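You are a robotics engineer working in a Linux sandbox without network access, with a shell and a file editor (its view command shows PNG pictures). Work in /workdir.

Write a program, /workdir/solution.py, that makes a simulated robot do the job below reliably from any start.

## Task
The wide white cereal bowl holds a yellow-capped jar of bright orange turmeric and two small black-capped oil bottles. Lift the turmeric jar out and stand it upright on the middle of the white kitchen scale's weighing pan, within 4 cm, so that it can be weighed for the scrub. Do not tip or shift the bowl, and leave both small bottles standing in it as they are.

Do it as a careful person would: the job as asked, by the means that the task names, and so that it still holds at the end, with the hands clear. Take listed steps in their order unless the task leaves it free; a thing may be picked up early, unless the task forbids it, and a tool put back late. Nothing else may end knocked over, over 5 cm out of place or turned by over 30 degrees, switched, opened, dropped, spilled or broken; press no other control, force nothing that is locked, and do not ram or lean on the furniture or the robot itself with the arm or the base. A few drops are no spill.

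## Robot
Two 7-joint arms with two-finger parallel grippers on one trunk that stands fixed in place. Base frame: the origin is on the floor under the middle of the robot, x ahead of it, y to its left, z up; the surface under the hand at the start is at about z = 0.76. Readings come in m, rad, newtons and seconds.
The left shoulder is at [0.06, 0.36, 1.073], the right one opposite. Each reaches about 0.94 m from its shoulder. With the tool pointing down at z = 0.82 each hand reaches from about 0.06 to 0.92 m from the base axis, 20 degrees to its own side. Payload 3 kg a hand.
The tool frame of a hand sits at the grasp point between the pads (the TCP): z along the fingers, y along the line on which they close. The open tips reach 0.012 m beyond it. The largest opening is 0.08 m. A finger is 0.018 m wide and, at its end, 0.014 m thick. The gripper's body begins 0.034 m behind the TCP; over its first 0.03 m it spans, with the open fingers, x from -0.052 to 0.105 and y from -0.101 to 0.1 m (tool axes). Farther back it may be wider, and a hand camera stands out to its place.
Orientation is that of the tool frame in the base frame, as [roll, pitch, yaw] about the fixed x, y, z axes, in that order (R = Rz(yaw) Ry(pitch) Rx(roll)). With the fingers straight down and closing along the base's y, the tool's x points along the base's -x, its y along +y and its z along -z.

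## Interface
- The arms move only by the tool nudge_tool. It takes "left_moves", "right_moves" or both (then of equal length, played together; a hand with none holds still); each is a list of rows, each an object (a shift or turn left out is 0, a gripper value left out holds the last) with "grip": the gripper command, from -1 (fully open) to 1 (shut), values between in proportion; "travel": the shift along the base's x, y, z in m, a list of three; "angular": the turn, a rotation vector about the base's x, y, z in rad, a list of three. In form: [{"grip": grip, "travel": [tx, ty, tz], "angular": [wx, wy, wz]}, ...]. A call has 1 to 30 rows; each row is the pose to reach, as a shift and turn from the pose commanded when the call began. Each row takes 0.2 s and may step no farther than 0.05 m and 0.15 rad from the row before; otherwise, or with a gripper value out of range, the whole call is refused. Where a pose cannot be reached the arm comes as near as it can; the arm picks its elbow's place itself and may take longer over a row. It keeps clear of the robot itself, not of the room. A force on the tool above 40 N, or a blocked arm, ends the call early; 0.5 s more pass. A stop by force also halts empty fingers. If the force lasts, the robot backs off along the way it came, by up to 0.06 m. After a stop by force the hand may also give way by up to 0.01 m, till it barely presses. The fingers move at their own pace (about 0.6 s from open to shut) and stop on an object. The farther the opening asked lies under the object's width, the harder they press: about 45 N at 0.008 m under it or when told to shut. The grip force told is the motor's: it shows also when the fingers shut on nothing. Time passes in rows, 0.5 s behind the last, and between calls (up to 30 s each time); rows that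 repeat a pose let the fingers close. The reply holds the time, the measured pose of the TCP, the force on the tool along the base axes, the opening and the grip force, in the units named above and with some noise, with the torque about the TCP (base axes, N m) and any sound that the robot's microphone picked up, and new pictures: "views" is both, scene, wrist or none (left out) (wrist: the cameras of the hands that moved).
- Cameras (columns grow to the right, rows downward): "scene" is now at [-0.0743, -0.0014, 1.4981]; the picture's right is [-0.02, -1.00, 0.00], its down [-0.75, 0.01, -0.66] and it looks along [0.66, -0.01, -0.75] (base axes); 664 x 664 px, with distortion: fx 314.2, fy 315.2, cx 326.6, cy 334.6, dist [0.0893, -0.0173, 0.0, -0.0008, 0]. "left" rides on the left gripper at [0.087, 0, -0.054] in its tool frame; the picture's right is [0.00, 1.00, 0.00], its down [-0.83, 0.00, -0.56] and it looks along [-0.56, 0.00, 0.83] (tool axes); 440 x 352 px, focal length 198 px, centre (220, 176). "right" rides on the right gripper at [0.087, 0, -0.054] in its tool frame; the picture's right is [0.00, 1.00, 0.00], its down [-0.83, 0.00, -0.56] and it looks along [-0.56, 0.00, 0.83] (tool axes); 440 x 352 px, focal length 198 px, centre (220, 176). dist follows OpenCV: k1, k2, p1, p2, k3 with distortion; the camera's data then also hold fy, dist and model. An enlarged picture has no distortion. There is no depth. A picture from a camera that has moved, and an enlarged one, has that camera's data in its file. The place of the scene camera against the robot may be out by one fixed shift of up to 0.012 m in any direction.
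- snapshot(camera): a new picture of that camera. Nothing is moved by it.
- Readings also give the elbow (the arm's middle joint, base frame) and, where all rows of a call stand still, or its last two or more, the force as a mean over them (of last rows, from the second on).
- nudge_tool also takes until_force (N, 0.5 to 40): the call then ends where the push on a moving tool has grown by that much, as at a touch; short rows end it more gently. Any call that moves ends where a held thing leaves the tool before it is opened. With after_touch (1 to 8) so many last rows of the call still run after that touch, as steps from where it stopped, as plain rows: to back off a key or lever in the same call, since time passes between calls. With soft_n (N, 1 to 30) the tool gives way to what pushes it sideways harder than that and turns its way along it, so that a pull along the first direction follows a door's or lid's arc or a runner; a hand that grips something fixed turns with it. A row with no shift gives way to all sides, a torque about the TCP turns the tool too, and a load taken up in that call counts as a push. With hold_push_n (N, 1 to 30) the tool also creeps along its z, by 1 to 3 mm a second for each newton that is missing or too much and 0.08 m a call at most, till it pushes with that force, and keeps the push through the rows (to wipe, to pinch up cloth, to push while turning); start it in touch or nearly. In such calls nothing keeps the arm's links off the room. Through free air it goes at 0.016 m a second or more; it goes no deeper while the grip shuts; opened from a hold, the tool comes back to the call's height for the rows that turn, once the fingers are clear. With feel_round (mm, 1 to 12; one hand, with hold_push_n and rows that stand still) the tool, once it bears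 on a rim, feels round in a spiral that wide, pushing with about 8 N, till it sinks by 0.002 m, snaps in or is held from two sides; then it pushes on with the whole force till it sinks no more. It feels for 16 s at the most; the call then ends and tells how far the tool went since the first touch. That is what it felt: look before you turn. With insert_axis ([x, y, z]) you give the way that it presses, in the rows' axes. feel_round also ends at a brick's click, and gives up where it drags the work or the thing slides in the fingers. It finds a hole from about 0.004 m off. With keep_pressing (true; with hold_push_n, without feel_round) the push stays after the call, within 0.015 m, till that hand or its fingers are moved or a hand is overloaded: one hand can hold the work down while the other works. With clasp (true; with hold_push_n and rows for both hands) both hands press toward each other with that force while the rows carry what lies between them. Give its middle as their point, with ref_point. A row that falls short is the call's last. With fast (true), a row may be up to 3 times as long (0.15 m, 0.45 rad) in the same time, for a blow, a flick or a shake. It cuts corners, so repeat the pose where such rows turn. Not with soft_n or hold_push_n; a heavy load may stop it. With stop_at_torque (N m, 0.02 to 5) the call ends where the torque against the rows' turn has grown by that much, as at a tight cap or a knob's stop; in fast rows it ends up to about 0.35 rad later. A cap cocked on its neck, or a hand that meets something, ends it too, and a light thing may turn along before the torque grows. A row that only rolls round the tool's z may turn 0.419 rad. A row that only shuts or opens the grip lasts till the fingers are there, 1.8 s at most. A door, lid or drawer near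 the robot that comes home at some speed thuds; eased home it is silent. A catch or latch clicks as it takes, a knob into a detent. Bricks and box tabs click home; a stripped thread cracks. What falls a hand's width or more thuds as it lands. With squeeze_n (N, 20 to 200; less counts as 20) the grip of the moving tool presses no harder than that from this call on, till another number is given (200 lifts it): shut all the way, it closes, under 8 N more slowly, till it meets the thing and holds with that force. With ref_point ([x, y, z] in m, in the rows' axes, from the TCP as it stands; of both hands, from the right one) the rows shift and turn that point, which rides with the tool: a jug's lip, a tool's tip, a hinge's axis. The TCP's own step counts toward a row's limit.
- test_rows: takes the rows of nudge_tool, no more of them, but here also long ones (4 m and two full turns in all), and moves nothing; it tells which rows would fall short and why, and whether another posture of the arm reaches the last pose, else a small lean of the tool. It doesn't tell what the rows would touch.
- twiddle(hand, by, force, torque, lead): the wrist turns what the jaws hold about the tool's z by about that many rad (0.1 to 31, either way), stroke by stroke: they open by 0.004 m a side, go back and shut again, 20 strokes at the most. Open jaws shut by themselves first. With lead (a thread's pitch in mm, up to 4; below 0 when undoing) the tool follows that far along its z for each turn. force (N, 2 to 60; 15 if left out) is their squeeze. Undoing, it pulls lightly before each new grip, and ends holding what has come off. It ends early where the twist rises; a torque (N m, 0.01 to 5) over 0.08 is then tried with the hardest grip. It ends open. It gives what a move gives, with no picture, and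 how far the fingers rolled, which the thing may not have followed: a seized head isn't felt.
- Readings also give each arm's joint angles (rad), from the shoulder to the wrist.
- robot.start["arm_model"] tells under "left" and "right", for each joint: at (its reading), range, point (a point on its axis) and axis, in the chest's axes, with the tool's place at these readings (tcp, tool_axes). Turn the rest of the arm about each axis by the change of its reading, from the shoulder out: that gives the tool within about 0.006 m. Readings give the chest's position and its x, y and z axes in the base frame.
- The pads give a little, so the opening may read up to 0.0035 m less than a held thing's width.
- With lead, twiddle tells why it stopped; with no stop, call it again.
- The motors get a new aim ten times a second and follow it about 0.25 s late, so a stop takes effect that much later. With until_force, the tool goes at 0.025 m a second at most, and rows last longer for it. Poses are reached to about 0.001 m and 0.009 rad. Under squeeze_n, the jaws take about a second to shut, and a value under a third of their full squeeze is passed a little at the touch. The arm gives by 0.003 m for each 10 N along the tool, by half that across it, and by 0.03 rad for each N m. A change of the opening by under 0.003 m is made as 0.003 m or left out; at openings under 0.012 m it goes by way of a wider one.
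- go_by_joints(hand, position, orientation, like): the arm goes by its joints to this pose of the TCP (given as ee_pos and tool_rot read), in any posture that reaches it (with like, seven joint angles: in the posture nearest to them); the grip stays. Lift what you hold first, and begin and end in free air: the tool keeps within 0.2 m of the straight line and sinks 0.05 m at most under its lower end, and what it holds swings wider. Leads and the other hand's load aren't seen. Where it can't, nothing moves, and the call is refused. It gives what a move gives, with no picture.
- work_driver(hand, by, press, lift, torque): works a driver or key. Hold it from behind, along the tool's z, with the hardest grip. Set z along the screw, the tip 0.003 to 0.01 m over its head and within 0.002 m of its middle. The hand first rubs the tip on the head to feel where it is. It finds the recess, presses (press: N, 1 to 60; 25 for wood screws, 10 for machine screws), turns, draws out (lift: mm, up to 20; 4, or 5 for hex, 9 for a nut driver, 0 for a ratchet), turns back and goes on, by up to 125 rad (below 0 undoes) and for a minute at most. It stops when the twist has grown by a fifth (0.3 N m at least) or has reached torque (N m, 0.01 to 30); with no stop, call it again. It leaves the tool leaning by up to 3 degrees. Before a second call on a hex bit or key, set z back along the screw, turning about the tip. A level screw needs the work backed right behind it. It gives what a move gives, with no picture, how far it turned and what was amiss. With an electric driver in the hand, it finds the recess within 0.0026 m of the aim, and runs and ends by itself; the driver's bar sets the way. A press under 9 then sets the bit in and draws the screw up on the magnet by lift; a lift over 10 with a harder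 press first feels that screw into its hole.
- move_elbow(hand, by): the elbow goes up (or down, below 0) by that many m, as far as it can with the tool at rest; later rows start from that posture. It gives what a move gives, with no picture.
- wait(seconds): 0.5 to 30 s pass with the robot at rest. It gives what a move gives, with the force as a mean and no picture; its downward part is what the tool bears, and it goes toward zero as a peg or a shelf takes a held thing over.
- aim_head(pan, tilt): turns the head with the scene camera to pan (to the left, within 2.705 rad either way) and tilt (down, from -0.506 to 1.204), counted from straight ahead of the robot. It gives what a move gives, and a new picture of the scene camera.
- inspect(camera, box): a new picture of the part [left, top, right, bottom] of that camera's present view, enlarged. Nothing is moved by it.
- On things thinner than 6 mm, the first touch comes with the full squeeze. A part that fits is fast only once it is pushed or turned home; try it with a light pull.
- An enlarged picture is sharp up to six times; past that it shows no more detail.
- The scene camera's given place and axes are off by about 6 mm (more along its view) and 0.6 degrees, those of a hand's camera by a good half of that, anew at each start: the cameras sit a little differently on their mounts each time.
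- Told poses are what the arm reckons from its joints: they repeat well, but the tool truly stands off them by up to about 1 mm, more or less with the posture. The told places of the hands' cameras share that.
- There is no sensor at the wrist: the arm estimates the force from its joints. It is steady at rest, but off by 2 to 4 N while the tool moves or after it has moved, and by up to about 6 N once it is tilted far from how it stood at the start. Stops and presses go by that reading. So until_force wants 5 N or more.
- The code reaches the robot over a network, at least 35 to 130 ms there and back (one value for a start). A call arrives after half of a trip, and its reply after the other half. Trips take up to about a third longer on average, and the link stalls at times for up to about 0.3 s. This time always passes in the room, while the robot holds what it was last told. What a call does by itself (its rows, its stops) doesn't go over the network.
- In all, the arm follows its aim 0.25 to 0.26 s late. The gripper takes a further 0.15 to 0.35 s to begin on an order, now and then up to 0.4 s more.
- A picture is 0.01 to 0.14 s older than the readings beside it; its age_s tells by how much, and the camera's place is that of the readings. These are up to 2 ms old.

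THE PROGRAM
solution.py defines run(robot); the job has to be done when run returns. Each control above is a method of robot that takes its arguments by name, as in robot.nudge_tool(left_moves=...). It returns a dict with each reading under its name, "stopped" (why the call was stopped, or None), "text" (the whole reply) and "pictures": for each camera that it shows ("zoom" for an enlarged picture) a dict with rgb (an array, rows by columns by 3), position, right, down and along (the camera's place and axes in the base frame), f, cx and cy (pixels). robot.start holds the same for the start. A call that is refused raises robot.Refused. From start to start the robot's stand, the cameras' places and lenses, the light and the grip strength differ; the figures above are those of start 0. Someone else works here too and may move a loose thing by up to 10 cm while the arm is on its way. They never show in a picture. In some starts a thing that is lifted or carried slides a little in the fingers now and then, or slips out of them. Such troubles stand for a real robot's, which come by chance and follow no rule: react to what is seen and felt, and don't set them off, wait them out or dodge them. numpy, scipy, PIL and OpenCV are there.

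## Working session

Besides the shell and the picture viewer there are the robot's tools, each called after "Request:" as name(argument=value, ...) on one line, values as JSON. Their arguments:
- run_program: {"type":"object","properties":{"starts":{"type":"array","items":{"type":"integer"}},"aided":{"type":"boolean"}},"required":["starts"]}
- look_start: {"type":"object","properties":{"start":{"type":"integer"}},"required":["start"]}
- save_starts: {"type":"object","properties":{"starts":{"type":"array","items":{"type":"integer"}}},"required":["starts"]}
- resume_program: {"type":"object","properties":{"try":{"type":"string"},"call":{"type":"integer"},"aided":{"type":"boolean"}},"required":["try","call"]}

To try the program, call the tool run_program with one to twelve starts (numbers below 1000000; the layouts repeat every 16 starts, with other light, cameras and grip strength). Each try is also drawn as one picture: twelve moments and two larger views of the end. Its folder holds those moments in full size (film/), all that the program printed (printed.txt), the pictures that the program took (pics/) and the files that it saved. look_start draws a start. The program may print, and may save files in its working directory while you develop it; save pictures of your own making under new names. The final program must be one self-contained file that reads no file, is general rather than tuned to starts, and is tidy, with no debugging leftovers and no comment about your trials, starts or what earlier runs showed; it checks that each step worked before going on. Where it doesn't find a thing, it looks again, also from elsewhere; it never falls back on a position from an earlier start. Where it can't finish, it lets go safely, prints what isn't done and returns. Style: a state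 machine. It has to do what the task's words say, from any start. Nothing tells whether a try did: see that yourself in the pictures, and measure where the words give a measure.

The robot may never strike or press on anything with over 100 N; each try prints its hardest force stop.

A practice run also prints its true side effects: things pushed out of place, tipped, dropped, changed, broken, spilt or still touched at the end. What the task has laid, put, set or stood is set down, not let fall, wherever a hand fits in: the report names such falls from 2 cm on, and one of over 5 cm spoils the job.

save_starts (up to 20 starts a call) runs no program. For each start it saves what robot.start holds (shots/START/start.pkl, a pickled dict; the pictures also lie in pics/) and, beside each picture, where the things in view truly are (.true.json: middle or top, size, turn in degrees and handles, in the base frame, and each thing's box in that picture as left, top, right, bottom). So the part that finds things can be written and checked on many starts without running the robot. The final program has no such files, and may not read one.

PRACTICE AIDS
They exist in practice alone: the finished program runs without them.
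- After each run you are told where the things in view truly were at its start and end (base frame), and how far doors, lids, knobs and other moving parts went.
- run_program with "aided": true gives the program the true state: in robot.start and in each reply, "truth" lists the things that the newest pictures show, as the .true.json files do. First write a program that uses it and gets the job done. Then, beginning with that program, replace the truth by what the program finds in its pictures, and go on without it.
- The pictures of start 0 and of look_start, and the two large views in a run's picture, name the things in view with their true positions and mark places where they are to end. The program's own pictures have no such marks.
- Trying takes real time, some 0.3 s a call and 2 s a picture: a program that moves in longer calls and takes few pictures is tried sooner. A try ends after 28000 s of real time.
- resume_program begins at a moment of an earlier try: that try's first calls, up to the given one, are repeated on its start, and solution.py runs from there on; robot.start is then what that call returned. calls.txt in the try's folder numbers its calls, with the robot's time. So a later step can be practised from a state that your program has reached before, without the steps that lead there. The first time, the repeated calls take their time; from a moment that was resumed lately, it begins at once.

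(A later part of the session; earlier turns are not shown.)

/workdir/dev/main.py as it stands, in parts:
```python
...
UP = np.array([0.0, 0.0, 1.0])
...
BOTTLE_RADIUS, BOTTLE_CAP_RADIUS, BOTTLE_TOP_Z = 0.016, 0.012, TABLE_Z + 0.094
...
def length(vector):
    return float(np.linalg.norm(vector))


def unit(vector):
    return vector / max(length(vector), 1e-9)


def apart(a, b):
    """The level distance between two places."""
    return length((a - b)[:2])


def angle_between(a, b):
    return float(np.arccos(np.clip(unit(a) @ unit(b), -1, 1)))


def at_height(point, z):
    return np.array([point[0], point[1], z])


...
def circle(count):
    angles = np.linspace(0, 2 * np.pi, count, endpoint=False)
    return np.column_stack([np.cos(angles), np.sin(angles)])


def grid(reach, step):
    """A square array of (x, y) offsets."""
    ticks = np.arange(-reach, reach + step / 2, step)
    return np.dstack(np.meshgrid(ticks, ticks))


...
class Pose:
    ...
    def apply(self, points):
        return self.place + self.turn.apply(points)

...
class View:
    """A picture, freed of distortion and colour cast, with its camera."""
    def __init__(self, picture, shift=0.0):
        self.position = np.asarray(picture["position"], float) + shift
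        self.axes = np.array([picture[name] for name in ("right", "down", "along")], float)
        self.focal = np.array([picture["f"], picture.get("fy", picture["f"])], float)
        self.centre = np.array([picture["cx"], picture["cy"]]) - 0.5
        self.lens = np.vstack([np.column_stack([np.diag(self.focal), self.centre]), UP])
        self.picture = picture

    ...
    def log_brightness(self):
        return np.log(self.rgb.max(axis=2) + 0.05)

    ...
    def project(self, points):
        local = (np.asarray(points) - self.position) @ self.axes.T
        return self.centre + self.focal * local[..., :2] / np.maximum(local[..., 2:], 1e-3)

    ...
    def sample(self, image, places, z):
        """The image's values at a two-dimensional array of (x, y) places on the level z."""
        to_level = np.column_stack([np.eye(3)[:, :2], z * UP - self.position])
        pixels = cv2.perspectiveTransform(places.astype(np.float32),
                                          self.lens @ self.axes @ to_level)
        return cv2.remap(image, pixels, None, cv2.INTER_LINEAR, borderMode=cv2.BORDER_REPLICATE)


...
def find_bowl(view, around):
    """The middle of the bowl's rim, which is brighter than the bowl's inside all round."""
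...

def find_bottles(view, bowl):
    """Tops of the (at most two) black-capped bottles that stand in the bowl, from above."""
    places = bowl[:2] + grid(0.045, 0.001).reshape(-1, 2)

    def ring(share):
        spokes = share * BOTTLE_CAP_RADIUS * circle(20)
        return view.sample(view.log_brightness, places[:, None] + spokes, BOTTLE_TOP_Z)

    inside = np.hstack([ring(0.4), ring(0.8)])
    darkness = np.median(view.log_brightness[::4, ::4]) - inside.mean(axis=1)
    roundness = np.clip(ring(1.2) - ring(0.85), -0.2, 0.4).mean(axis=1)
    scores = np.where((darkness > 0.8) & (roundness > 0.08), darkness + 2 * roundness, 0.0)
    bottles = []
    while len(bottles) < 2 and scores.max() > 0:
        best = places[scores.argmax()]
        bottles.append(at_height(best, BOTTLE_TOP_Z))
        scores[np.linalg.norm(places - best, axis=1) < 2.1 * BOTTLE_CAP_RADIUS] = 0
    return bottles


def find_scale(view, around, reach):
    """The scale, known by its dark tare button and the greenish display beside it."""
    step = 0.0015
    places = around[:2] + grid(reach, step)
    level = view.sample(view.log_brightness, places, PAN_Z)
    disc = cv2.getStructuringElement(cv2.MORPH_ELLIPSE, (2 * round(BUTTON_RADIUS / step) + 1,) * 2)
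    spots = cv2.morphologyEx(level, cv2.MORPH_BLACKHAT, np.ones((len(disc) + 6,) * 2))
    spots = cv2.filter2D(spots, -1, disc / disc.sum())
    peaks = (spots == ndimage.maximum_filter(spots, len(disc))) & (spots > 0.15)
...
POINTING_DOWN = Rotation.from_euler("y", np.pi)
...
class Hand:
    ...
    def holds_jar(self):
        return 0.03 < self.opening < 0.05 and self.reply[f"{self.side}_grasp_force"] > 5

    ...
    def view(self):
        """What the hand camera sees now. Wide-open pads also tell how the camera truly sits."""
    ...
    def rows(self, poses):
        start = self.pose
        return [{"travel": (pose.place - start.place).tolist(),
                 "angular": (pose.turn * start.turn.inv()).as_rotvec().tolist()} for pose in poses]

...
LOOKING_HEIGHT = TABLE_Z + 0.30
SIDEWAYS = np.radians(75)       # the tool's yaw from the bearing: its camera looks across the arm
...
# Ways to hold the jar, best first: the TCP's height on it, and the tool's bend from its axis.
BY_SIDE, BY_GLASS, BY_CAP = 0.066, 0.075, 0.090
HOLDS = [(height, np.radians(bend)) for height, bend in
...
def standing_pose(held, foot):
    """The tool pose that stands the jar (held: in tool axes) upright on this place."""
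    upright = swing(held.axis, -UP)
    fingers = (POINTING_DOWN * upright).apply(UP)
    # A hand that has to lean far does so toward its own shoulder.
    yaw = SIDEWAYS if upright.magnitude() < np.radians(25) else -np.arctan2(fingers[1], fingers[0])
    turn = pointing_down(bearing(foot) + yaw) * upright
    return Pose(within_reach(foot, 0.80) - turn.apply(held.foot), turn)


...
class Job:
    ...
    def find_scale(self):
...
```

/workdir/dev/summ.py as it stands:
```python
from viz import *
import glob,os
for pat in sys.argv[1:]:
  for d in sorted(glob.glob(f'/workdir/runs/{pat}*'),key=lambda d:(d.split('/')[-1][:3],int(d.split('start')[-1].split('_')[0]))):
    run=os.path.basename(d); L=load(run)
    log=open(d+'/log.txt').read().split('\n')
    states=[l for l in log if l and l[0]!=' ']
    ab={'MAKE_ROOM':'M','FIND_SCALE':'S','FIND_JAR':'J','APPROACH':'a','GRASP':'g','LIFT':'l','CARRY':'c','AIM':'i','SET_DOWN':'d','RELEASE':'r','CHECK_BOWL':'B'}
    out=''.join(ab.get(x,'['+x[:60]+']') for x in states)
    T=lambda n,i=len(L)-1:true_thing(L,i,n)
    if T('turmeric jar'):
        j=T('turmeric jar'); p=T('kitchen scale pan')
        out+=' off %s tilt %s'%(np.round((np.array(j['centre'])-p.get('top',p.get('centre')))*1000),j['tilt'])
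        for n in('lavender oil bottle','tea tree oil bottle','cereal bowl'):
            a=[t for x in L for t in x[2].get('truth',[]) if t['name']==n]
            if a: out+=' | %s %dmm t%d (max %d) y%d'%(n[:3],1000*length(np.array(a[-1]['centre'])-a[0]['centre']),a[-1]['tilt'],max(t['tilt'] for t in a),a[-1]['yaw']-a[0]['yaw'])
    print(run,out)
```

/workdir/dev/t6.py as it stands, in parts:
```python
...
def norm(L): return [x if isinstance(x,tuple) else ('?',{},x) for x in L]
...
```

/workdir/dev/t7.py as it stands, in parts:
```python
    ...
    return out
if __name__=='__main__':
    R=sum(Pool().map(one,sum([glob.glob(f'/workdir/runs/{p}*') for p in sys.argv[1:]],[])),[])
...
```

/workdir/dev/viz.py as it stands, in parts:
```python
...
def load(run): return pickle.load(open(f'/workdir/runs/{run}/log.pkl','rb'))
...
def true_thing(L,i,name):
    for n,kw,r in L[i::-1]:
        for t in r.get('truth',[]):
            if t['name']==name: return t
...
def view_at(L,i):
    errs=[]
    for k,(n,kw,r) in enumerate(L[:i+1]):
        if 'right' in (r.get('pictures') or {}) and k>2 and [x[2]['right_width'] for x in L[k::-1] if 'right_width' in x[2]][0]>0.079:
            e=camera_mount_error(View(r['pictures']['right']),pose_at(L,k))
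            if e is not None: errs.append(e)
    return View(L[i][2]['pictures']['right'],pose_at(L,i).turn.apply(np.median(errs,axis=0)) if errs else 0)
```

Request:
run_program(starts=[34], aided=true)

```text
start 34: the program ran to its end; ended at 26 s after 160 calls; force stops 0; side effects: none; picture: runs/021_start34/film.png
truly, at the start (base frame, m): turmeric jar middle [0.53, 0.133, 0.82], turned -90.0 degrees; kitchen scale pan top [0.743, -0.125, 0.778], turned -90.0 degrees; cereal bowl middle [0.53, 0.15, 0.794], turned -90.0 degrees; lavender oil bottle middle [0.539, 0.168, 0.809], turned -87.0 degrees; tea tree oil bottle middle [0.508, 0.162, 0.812], turned -95.0 degrees; lid middle [0.531, 0.136, 0.864], turned -90.0 degrees; lid middle [0.508, 0.163, 0.846], turned -95.0 degrees; lid middle [0.539, 0.168, 0.843], turned -87.0 degrees; kitchen scale tare button middle [0.639, -0.18, 0.779], slid to -0.0 (shut 0.0, open 0.002); kitchen scale middle [0.725, -0.125, 0.769], turned -90.0 degrees; mixing spatula middle [0.72, 0.175, 0.762], turned -12.0 degrees; small measuring spoon middle [0.741, 0.051, 0.765], turned -2.0 degrees; medium measuring spoon middle [0.759, 0.1, 0.766], turned 7.0 degrees; large measuring spoon middle [0.765, 0.308, 0.769], turned 20.0 degrees; quilted glass jar middle [0.761, 0.401, 0.811], turned -90.0 degrees
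truly, at the end (base frame, m): turmeric jar middle [0.53, 0.133, 0.82], turned -90.0 degrees; kitchen scale pan top [0.743, -0.125, 0.778], turned -90.0 degrees; cereal bowl middle [0.53, 0.15, 0.794], turned -90.0 degrees; lavender oil bottle middle [0.539, 0.168, 0.809], turned -87.0 degrees; tea tree oil bottle middle [0.508, 0.162, 0.812], turned -95.0 degrees; kitchen scale middle [0.725, -0.125, 0.769], turned -90.0 degrees; kitchen scale tare button middle [0.639, -0.18, 0.779], slid to -0.0 (shut 0.0, open 0.002); small measuring spoon middle [0.741, 0.051, 0.765], turned -2.0 degrees; medium measuring spoon middle [0.759, 0.1, 0.766], turned 7.0 degrees; face cloth middle [0.994, -0.094, 0.763], its own corners [[0.839, 0.064, 0.763], [0.836, -0.238, 0.763], [1.14, -0.246, 0.763], [1.142, 0.056, 0.763]], 100% lying open; lid middle [0.531, 0.136, 0.864], turned -90.0 degrees; mixing spatula middle [0.72, 0.175, 0.762], turned -12.0 degrees; ramekin middle [0.965, 0.12, 0.783], turned -90.0 degrees; lid middle [0.539, 0.168, 0.843], turned -87.0 degrees; lid middle [0.508, 0.163, 0.846], turned -95.0 degrees; vanilla cap middle [0.71, 0.695, 0.858], turned -78.0 degrees
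truly, parts that move: kitchen scale tare button slides from 0 (shut) to 2 (open) mm: -0 at the start, -0 to -0 on the way, -0 at the end
```

```bash
cd /workdir && head -3 runs/021_start34/log.txt | cut -c1-700; echo; sed -n 14,16p runs/021_start34/log.txt | cut -c1-700
```

```text
[ 0.53 -0.05  0.86] 45 -100 ['stopped', 'text', 'every row is in reach', 'truth', 'pictures'] every row is in reach
[ 0.53 -0.05  0.86] 45 -75 ['stopped', 'text', 'every row is in reach', 'truth', 'pictures'] every row is in reach
[ 0.53 -0.05  0.86] 45 -50 ['stopped', 'text', 'every row is in reach', 'truth', 'pictures'] every row is in reach

[ 0.53 -0.05  0.86] -70 -100 ['stopped', 'text', 'every row is in reach', 'truth', 'pictures'] every row is in reach
[ 0.53 -0.05  0.86] -70 -75 ['stopped', 'text', 'every row is in reach', 'truth', 'pictures'] every row is in reach
[ 0.53 -0.05  0.86] -70 -50 ['stopped', 'text', 'every row is in reach', 'truth', 'pictures'] every row is in reach
```

```bash
cd /workdir && python - <<'EOF'
import re
L=open('runs/021_start34/log.txt').read().strip().split('\n')
for i in range(0,len(L),13):
    print(L[i][:28],''.join('.' if l.endswith('] every row is in reach') else 'X' for l in L[i:i+13]))
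bad=[l for l in L if not l.endswith('] every row is in reach')]
for l in bad[::9]: print(l[:600])
EOF
```

```text
[ 0.53 -0.05  0.86] 45 -100  .............
[ 0.53 -0.05  0.86] -70 -100 ....X......XX
[ 0.53 -0.05  0.86] -45 -100 .............
[ 0.53 -0.05  0.86] 20 -100  .............
[ 0.64 -0.03  0.86] 45 -100  ..........XXX
[ 0.64 -0.03  0.86] -70 -100 ..XXXXX....XX
[ 0.64 -0.03  0.86] -45 -100 ...XXX.......
[ 0.64 -0.03  0.86] 20 -100  .............
[ 0.743 -0.125  0.86 ] 45 -1 .........XXXX
[ 0.743 -0.125  0.86 ] -70 - .XXXXXXX...X.
[ 0.743 -0.125  0.86 ] -45 - ..XXXXX......
[ 0.743 -0.125  0.86 ] 20 -1 .............
[ 0.53 -0.05  0.86] -70 0 ['stopped', 'text', 'right hand would fall short', 'truth', 'pictures'] right hand would fall short: row 4 (row 4: the arm is stretched; short by 0.064 m and 0.035 rad; no clear posture reaches the last pose from here; it does with the tool turned by [0.314, -0.244, -0.349] rad about the base axes)
[ 0.64 -0.03  0.86] -70 25 ['stopped', 'text', 'right hand would fall short', 'truth', 'pictures'] right hand would fall short: row 3, 4 (row 3: the arm is stretched; short by 0.017 m and 0.541 rad; no clear posture reaches the last pose from here)
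[ 0.743 -0.125  0.86 ] 45 175 ['stopped', 'text', 'right hand would fall short', 'truth', 'pictures'] right hand would fall short: row 3, 4 (row 3: the arm is stretched; short by 0.021 m and 0.489 rad; no clear posture reaches the last pose from here)
[ 0.743 -0.125  0.86 ] -70 175 ['stopped', 'text', 'right hand would fall short', 'truth', 'pictures'] right hand would fall short: row 4 (row 4: joint 5 at its end (1 is at the shoulder); short by 0.071 m and 0.017 rad; no clear posture reaches the last pose from here; it does with the tool turned by [0.087, 0.017, 0.244] rad about the base axes)
```

```bash
cd /workdir && grep -n "^RISE" dev/main.py; for r in 018_start37 017_start43 018_start38; do echo == $r; cat runs/$r/printed.txt | cut -c1-200; cut -c1-150 runs/$r/log.txt | sed -n '/0.054[0-9] 0/,$p' | head -16; done; for r in runs/016* runs/017*; do echo $r $(head -1 $r/printed.txt); done; cd dev; python summ.py 016 017 | cut -c1-220
```

```text
592:RISE = ((0.005, 0.036, 0.06), (0.019, 0.058, 0.08), (0.022, 0.085, 0.12))
== 018_start37
FAULT drop(job,4,[-0.02,-0.15,0.85],[0,0.6,0])
Not done: the jar was not seen standing on the pan's middle: there is no room for the fingers round the jar
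== 017_start43
FAULT cycles(job,[(4,6),(9,22)])
Not done: the jar was not seen standing on the pan's middle: there is no room for the fingers round the jar
== 018_start38
FAULT drop(job,4,[0.2,-0.24,0.865],[0.5,0.3,0])
Not done: the jar was not seen standing on the pan's middle: the step CARRY had to be repeated too often
runs/016_start30 FAULT drop(job,0)
runs/016_start31 FAULT drop(job,1)
runs/016_start32 FAULT drop(job,2)
runs/016_start33 FAULT drop(job,4,[0.03,-0.15,0.86])
runs/016_start34 FAULT drop(job,4,[0.0,-0.17,0.85],[0.6,0,0])
runs/016_start35 FAULT scale_off(job,"carry",[-0.07,0.07])
runs/016_start36 FAULT scale_off(job,"carry",[0.03,-0.09]);bowl_off(job,[0.06,-0.06])
runs/016_start37 FAULT give_up(job)
runs/017_start38 FAULT cycles(job,[(0,22)])
runs/017_start39 FAULT cycles(job,[(0,22)])
runs/017_start40 FAULT cycles(job,[(4,6),(5,22)])
runs/017_start41 FAULT cycles(job,[(4,6),(5,22)])
runs/017_start42 FAULT cycles(job,[(4,6),(9,22)])
runs/017_start43 FAULT cycles(job,[(4,6),(9,22)])
runs/017_start44 FAULT cycles(job,[(2.5,3),(3,22)])
runs/017_start45 FAULT cycles(job,[(2.5,3),(3,22)])
016_start30 MSJaglJaglcidrJB[END []] off [ 1. -1. 50.] tilt 0 | lav 2mm t0 (max 5) y-2 | tea 19mm t43 (max 43) y-12 | cer 0mm t0 (max 0) y0
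016_start31 MSJaglrJaglJaglcidrJB[END []] off [-3. -2. 50.] tilt 0 | lav 9mm t20 (max 20) y-5 | tea 5mm t16 (max 16) y-3 | cer 0mm t0 (max 0) y0
016_start32 MSJaglJJaglrJaglcidrJB[END []] off [-2. -2. 50.] tilt 0 | lav 22mm t37 (max 38) y-19 | tea 16mm t42 (max 43) y-1 | cer 0mm t0 (max 0) y0
016_start33 MSJaglJJa[END ["the jar was not seen standing on the pan's middle: the] off [-173.   54.    4.] tilt 90 | lav 1mm t3 (max 3) y1 | tea 7mm t1 (max 2) y-3 | cer 0mm t0 (max 0) y0
016_start34 MSJaglrJaglJJa[END ["the jar was not seen standing on the pan's middle: the] off [-204.   67.    4.] tilt 90 | lav 2mm t0 (max 2) y5 | tea 7mm t0 (max 7) y-5 | cer 0mm t0 (max 0) y0
016_start35 MSJaglciScidrJB[END []] off [ 1. -3. 50.] tilt 0 | lav 1mm t3 (max 3) y1 | tea 7mm t1 (max 1) y-1 | cer 0mm t0 (max 0) y0
016_start36 MSJaJJaglrJaglrJaglcicidrJB[END []] off [ 2. -4. 50.] tilt 0 | lav 3mm t0 (max 4) y4 | tea 7mm t0 (max 7) y0 | cer 0mm t0 (max 0) y0
016_start37 MSJaglcr[END ["the jar was not seen standing on the pan's middle: tes] off [-120.  151.   32.] tilt 0 | lav 1mm t3 (max 3) y2 | tea 7mm t3 (max 3) y-1 | cer 0mm t0 (max 0) y0
017_start38 MSJaglrJaglrJaglrJaglcidrJB[END []] off [ 0. -4. 50.] tilt 0 | lav 4mm t3 (max 4) y2 | tea 19mm t45 (max 45) y-10 | cer 0mm t0 (max 0) y0
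017_start39 MSJaglrJaglrJaglrJaglcidrJB[END []] off [ 0. -1. 50.] tilt 0 | lav 1mm t2 (max 3) y-2 | tea 18mm t40 (max 40) y-5 | cer 0mm t0 (max 0) y0
017_start40 MSJaglrJaglrJaglJJaglcidrJB[END []] off [-1. -3. 50.] tilt 0 | lav 21mm t39 (max 39) y-11 | tea 20mm t39 (max 39) y-1 | cer 0mm t0 (max 0) y0
017_start41 MSJaglrJaglrJaglrJaglrJaglrJaglrJaglrJaglrJaglcidrJB[END []] off [ 2. -5. 50.] tilt 0 | lav 5mm t0 (max 8) y-6 | tea 6mm t0 (max 7) y0 | cer 0mm t0 (max 0) y0
017_start42 MSJaglrJaglrJaglrJaaglcidrJB[END []] off [ 1. -4. 50.] tilt 0 | lav 21mm t39 (max 39) y-15 | tea 20mm t39 (max 39) y3 | cer 0mm t0 (max 0) y0
017_start43 MSJaglJJa[END ["the jar was not seen standing on the pan's middle: the] off [-214.  272.   34.] tilt 54 | lav 24mm t36 (max 36) y14 | tea 19mm t37 (max 37) y7 | cer 0mm t0 (max 0) y0
017_start44 MSJaglrJaglrJaglrJaaglrJaglrJaglrJaglrJaglrJaglrJaaglcidrJB[END []] off [ 3. -5. 50.] tilt 0 | lav 5mm t0 (max 8) y-5 | tea 6mm t0 (max 9) y4 | cer 0mm t0 (max 0) y0
017_start45 MSJaglrJaglrJaglrJaglrJaglrJaglrJaglrJaglrJaglcidrJB[END []] off [ 2. -6. 50.] tilt 0 | lav 2mm t0 (max 7) y-4 | tea 7mm t0 (max 7) y-4 | cer 0mm t0 (max 0) y0
```

```bash
cd /workdir && for r in 018_start37 017_start43; do echo == $r; cut -c1-150 runs/$r/log.txt | tail -22; done; ls runs/018_start37/pics | tail -3
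```

```text
== 018_start37
   14 22.7 [0.5116, -0.0017, 0.9458] 0.0413 38.8  
      true jar [ 0.512 -0.003  0.92 ] tilt 3 rel [ 0.    -0.001 -0.026]
   15 24.4 [0.5111, -0.0006, 0.8505] 0.0413 38.8  
      true jar [ 0.497 -0.002  0.83 ] tilt 36 rel [-0.014 -0.001 -0.021]
   16 25.6 [0.5113, -0.0008, 0.8503] 0.0554 0.2  
      true jar [0.499 0.    0.811] tilt 29 rel [-0.012  0.001 -0.039]
   17 26.6 [0.5113, -0.0008, 0.8502] 0.0554 0.6  
   18 27.9 [0.5121, -0.0015, 0.8905] 0.0554 0.2  
      true jar [0.513 0.002 0.808] tilt 44 rel [ 0.001  0.004 -0.082]
FIND_JAR
   19 29.1 [0.5119, -0.0015, 0.8898] 0.08 0.0  
      true jar [0.52  0.003 0.782] tilt 90 rel [ 0.008  0.005 -0.108]
   20 31.7 [0.4946, 0.0683, 0.9858] 0.08 0.1  
   21 snapshot right 
    jar [0.564 0.01  0.777] [0.992 0.126 0.007] bowl [0.532 0.149 0.828] [0.51  0.161 0.854] [0.539 0.167 0.854]
FIND_JAR
   22 33.5 [0.537, 0.0746, 0.985] 0.08 0.1  
   23 snapshot right 
    jar [0.564 0.009 0.778] [ 0.992  0.124 -0.024] bowl [0.532 0.147 0.828] [0.542 0.157 0.854] [0.513 0.148 0.854]
APPROACH
   24 35.8 [0.5372, 0.0753, 1.0602] 0.08 0.0  
END ["the jar was not seen standing on the pan's middle: there is no room for the fingers round the jar"]
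== 017_start43
      MOVED lavender oil bottle [0.001 0.005 0.   ] yaw -87.0 tilt 10
      MOVED tea tree oil bottle [-0.002  0.012  0.001] yaw -97.0 tilt 17
   15 snapshot right 
   16 23.2 [0.5325, 0.1251, 0.9068] 0.0294 29.8  
      true jar [0.531 0.138 0.86 ] tilt 13 rel [-0.001  0.013 -0.047]
      MOVED lavender oil bottle [ 0.001 -0.006 -0.001] yaw -87.0 tilt 2
      MOVED tea tree oil bottle [ 0.    -0.011 -0.001] yaw -97.0 tilt 3
FIND_JAR
   17 24.8 [0.5326, 0.1255, 0.9066] 0.08 0.0  
      true jar [0.529 0.147 0.812] tilt 54 rel [-0.004  0.021 -0.095]
      MOVED lavender oil bottle [ 0.022  0.007 -0.001] yaw -73.0 tilt 36
      MOVED tea tree oil bottle [-0.007  0.023 -0.002] yaw -88.0 tilt 37
   18 27.2 [0.4958, 0.1877, 0.9853] 0.08 0.1  
   19 snapshot right 
    jar [0.534 0.183 0.841] [0.093 0.77  0.631] bowl [0.53  0.148 0.828] [0.508 0.162 0.854] [0.538 0.166 0.854]
FIND_JAR
   20 28.6 [0.4948, 0.2402, 0.9861] 0.08 0.2  
   21 snapshot right 
    jar [0.534 0.183 0.845] [0.091 0.767 0.636] bowl [0.532 0.151 0.828] [0.576 0.183 0.854] [0.497 0.196 0.854]
APPROACH
   22 30.3 [0.4949, 0.2401, 1.0594] 0.08 0.1  
END ["the jar was not seen standing on the pan's middle: there is no room for the fingers round the jar"]
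026_right.png
028_right.json
028_right.png
```

```bash
cd /workdir/dev && cat > t9.py <<'EOF'
from viz import *
import glob,os
def bowl_views(run):
    L=load(run); out=[]
    for i,(n,kw,r) in enumerate(L):
        if n=='snapshot' and kw['camera']=='right':
            b=[t for t in r.get('truth',[]) if t['name']=='cereal bowl']
            p=r['pictures']['right']
            if b and abs(p['position'][2]-LOOKING_HEIGHT)<0.02 and apart(np.array(p['position']),np.array(b[0]['centre']))<0.05: out.append(i)
    return L,out
if __name__=='__main__':
    ims=[]
    for run in sys.argv[1:]:
        L,idx=bowl_views(run); i=idx[-1]; v=view_at(L,i)
        c=np.array(true_thing(L,i,'cereal bowl')['centre']); bowl=find_bowl(v,c)
        im=cv2.resize(np.asarray(v.picture['rgb'],np.uint8)[...,::-1].copy(),None,fx=2,fy=2,interpolation=cv2.INTER_CUBIC)
        for t in find_bottles(v,bowl):
            cv2.circle(im,tuple(((v.project(t)+.5)*2).astype(int)),2,(0,0,255),-1)
        p=(v.project(bowl)+.5)*2
        im=cv2.getRectSubPix(im,(320,320),(float(p[0]),float(p[1])))
        cv2.putText(im,run+' %d %d'%tuple(true_thing(L,i,n)['tilt'] for n in('lavender oil bottle','tea tree oil bottle')),(3,14),0,0.5,(255,0,0),1)
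        ims.append(im)
    while len(ims)%4: ims.append(0*im)
    cv2.imwrite('m.png',np.vstack([np.hstack(ims[k:k+4]) for k in range(0,len(ims),4)]))
EOF
python t9.py 019_start52 019_start53 019_start54 016_start30 016_start31 016_start32 017_start40 017_start39 020_start0 020_start31 020_start34 020_start55
```

```text
(no output)
```

View /workdir/dev/m.png

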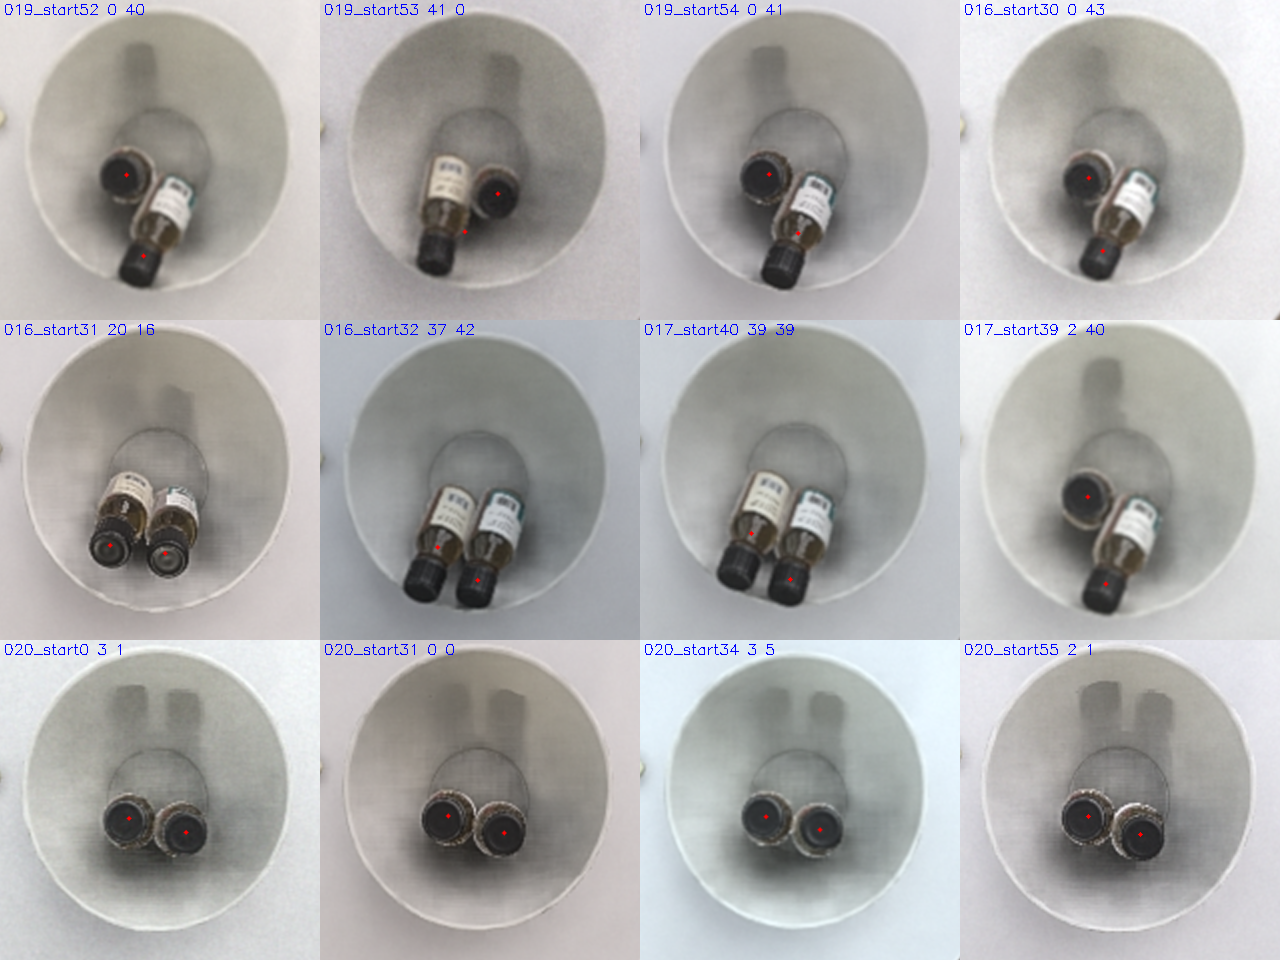

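```bash
cd /workdir/dev && cat > mkset.py <<'EOF'
from t9 import *
S=[]
for d in sorted(glob.glob('/workdir/runs/0*')):
    run=os.path.basename(d)
    if int(run[:3])<10 or not os.path.exists(d+'/log.pkl'): continue
    L,idx=bowl_views(run)
    for i in idx:
        v=view_at(L,i); T=L[i][2]['truth']
        bs=[t for t in T if 'oil bottle' in t['name']]; lids=[np.array(t['centre']) for t in T if t['name']=='lid']
        if len(bs)<2: continue
        caps=[min(lids,key=lambda l:abs(length(l-b['centre'])-0.0343)+abs(np.radians(b['tilt'])-angle_between(l-b['centre'],UP))*0.03) for b in bs]
        S.append((run,i,v.picture,v.position-v.picture['position'],np.array(true_thing(L,i,'cereal bowl')['centre']),bs,caps))
pickle.dump(S,open('/tmp/bowlset.pkl','wb')); print(len(S))
EOF
python mkset.py
cat > t10.py <<'EOF'
from viz import *
def fb(view,bowl):
    places = bowl[:2] + grid(0.06, 0.001).reshape(-1, 2)
    places = places[np.linalg.norm(places-bowl[:2],axis=1)<0.06]
    def ring(share):
        spokes = share * BOTTLE_CAP_RADIUS * circle(20)
        return view.sample(view.log_brightness, places[:, None] + spokes, BOTTLE_TOP_Z)
    inside = np.hstack([ring(0.35), ring(0.7)])
    darkness = np.median(view.log_brightness[::4, ::4]) - inside.mean(axis=1)
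    roundness = np.clip(ring(1.2) - ring(0.75), -0.2, 0.4).mean(axis=1)
    scores = darkness + 2 * roundness
    out=[]
    for k in range(3):
        i=scores.argmax(); best=places[i]
        out.append((at_height(best,BOTTLE_TOP_Z),darkness[i],roundness[i],scores[i]))
        scores[np.linalg.norm(places - best, axis=1) < 1.8 * BOTTLE_CAP_RADIUS] = 0
    return out
S=pickle.load(open('/tmp/bowlset.pkl','rb')); rows=[]; third=[]
for run,i,pic,sh,c,bs,caps in S:
    v=View(pic,sh); bowl=find_bowl(v,c)
    if bowl is None: print(run,i,'no bowl'); continue
    o=fb(v,bowl); third.append(o[2][1:])
    for b,cap in zip(bs,caps):
        ray=cap+0.004*unit(cap-b['centre'])-v.position; app=v.position+ray*(BOTTLE_TOP_Z-v.position[2])/ray[2]
        m=min(o[:2],key=lambda m:apart(m[0],app)); e=apart(m[0],app)
        rows.append((b['tilt'],e*1000,apart(m[0],bowl)*1000,*m[1:],cap[2],apart(cap,c)*1000))
        if e>0.005: print(run,i,b['tilt'],round(e*1000,1),[np.round(m[1:],2) for m in o])
R=np.array(rows)
for lo,hi in((0,6),(6,15),(15,30),(30,99)):
    r=R[(R[:,0]>=lo)&(R[:,0]<hi)]; print(lo,hi,len(r)); print(np.percentile(r,[0,5,50,95,100],axis=0))
print(np.percentile(third,[50,95,100],axis=0))
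EOF
python t10.py
```

```text
206
016_start32 55 37 6.2 [array([1.22, 0.38, 1.97], dtype=float32), array([1.24, 0.31, 1.86], dtype=float32), array([0.84, 0.26, 1.36], dtype=float32)]
019_start46 170 38 5.2 [array([1.23, 0.4 , 2.02], dtype=float32), array([1.18, 0.38, 1.93], dtype=float32), array([0.8 , 0.21, 1.22], dtype=float32)]
019_start47 97 40 6.9 [array([1.22, 0.38, 1.99], dtype=float32), array([1.23, 0.37, 1.98], dtype=float32), array([0.9 , 0.21, 1.31], dtype=float32)]
019_start48 160 0 5.5 [array([1.2 , 0.4 , 1.99], dtype=float32), array([1.17, 0.37, 1.91], dtype=float32), array([0.81, 0.16, 1.14], dtype=float32)]
019_start48 160 38 6.1 [array([1.2 , 0.4 , 1.99], dtype=float32), array([1.17, 0.37, 1.91], dtype=float32), array([0.81, 0.16, 1.14], dtype=float32)]
019_start51 62 38 6.4 [array([1.37, 0.4 , 2.17], dtype=float32), array([1.34, 0.4 , 2.14], dtype=float32), array([0.69, 0.23, 1.14], dtype=float32)]
019_start51 75 38 5.5 [array([1.36, 0.4 , 2.16], dtype=float32), array([1.29, 0.4 , 2.09], dtype=float32), array([0.69, 0.21, 1.11], dtype=float32)]
019_start51 77 38 5.5 [array([1.36, 0.39, 2.14], dtype=float32), array([1.32, 0.4 , 2.12], dtype=float32), array([0.68, 0.16, 1.01], dtype=float32)]
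019_start51 85 78 33.3 [array([1.31, 0.4 , 2.1 ], dtype=float32), array([0.8 , 0.26, 1.33], dtype=float32), array([0.89, 0.21, 1.32], dtype=float32)]
019_start51 85 38 5.8 [array([1.31, 0.4 , 2.1 ], dtype=float32), array([0.8 , 0.26, 1.33], dtype=float32), array([0.89, 0.21, 1.32], dtype=float32)]
019_start52 19 18 15.1 [array([1.35, 0.38, 2.12], dtype=float32), array([1.14, 0.33, 1.81], dtype=float32), array([0.85, 0.21, 1.27], dtype=float32)]
019_start52 40 40 6.3 [array([1.23, 0.38, 1.99], dtype=float32), array([1.22, 0.38, 1.97], dtype=float32), array([0.85, 0.18, 1.21], dtype=float32)]
0 6 272
[[ 0.     0.233 15.652  1.112  0.315  1.874  0.842 18.028]
 [ 0.     0.484 17.464  1.201  0.361  1.938  0.843 18.149]
 [ 1.     1.577 22.847  1.435  0.384  2.199  0.843 21.886]
 [ 5.     3.388 28.945  1.522  0.397  2.296  0.846 26.42 ]
 [ 5.     5.482 31.623  1.565  0.4    2.33   0.847 27.313]]
6 15 72
[[ 6.     0.367 15.     1.176  0.316  1.902  0.843 14.213]
 [ 6.     0.52  24.201  1.344  0.35   2.072  0.843 24.739]
 [ 7.     1.557 28.364  1.449  0.377  2.207  0.843 26.767]
 [11.     3.235 31.802  1.547  0.394  2.31   0.845 29.75 ]
 [14.     3.432 32.65   1.603  0.397  2.352  0.845 30.806]]
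15 30 4
[[16.     0.59  25.     1.046  0.323  1.692  0.842 26.476]
 [16.     0.612 25.074  1.06   0.325  1.709  0.842 28.024]
 [17.     0.782 31.569  1.169  0.338  1.844  0.843 37.49 ]
 [19.7   12.917 39.742  1.333  0.366  2.065  0.843 39.051]
 [20.    15.05  40.112  1.356  0.371  2.097  0.843 39.205]]
30 99 64
[[36.     1.154 51.42   1.135  0.309  1.832  0.798 43.105]
 [37.     1.307 52.539  1.181  0.356  1.919  0.83  57.284]
 [39.     3.489 55.466  1.286  0.39   2.067  0.833 59.54 ]
 [43.     6.281 57.97   1.411  0.4    2.184  0.835 61.221]
 [78.    33.331 59.076  1.43   0.4    2.23   0.835 62.169]]
[[0.848 0.189 1.213]
 [0.973 0.228 1.315]
 [1.026 0.279 1.493]]
```

```bash
cd /workdir && python - <<'EOF'
p='dev/main.py'; s=open(p).read()
def rep(a,b):
    global s
    assert s.count(a)==1,a
    s=s.replace(a,b)
a=s.index('def find_bottles'); b=s.index('def find_scale(view')
s=s[:a]+'''def find_bottles(view, bowl):
    """The (at most two) black bottle caps in the bowl, seen from above as dark discs."""
    offsets = grid(0.06, 0.001).reshape(-1, 2)
    places = bowl[:2] + offsets[np.linalg.norm(offsets, axis=1) < 0.06]

    def ring(share):
        spokes = share * BOTTLE_CAP_RADIUS * circle(20)
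        return view.sample(view.log_brightness, places[:, None] + spokes, BOTTLE_TOP_Z)

    inside = np.hstack([ring(0.35), ring(0.7)])
    darkness = np.median(view.log_brightness[::4, ::4]) - inside.mean(axis=1)
    roundness = np.clip(ring(1.2) - ring(0.75), -0.2, 0.4).mean(axis=1)
    scores = darkness + 2 * roundness
    bottles = []
    while len(bottles) < 2 and scores.max() > 1.55:
        best = places[scores.argmax()]
        bottles.append(at_height(best, BOTTLE_TOP_Z))
        scores[np.linalg.norm(places - best, axis=1) < 1.8 * BOTTLE_CAP_RADIUS] = 0
    return bottles


'''+s[b:]
rep("return 0.03 < self.opening < 0.05 and","return 0.012 < self.opening < 0.05 and")
rep("BY_SIDE, BY_GLASS, BY_CAP = 0.066, 0.075, 0.090","BY_SIDE, BY_GLASS, BY_CAP = 0.066, 0.072, 0.090")
rep('''    fingers = (POINTING_DOWN * upright).apply(UP)
    # A hand that has to lean far does so toward its own shoulder.
    yaw = SIDEWAYS if upright.magnitude() < np.radians(25) else -np.arctan2(fingers[1], fingers[0])
''','''    yaw = SIDEWAYS + 0.65 * held.axis[0]    # a leaning hand keeps its wrist toward the shoulder
''')
open(p,'w').write(s)
EOF
cat dev/main.py dev/hook.py > solution.py
```

```text
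(no output)
```

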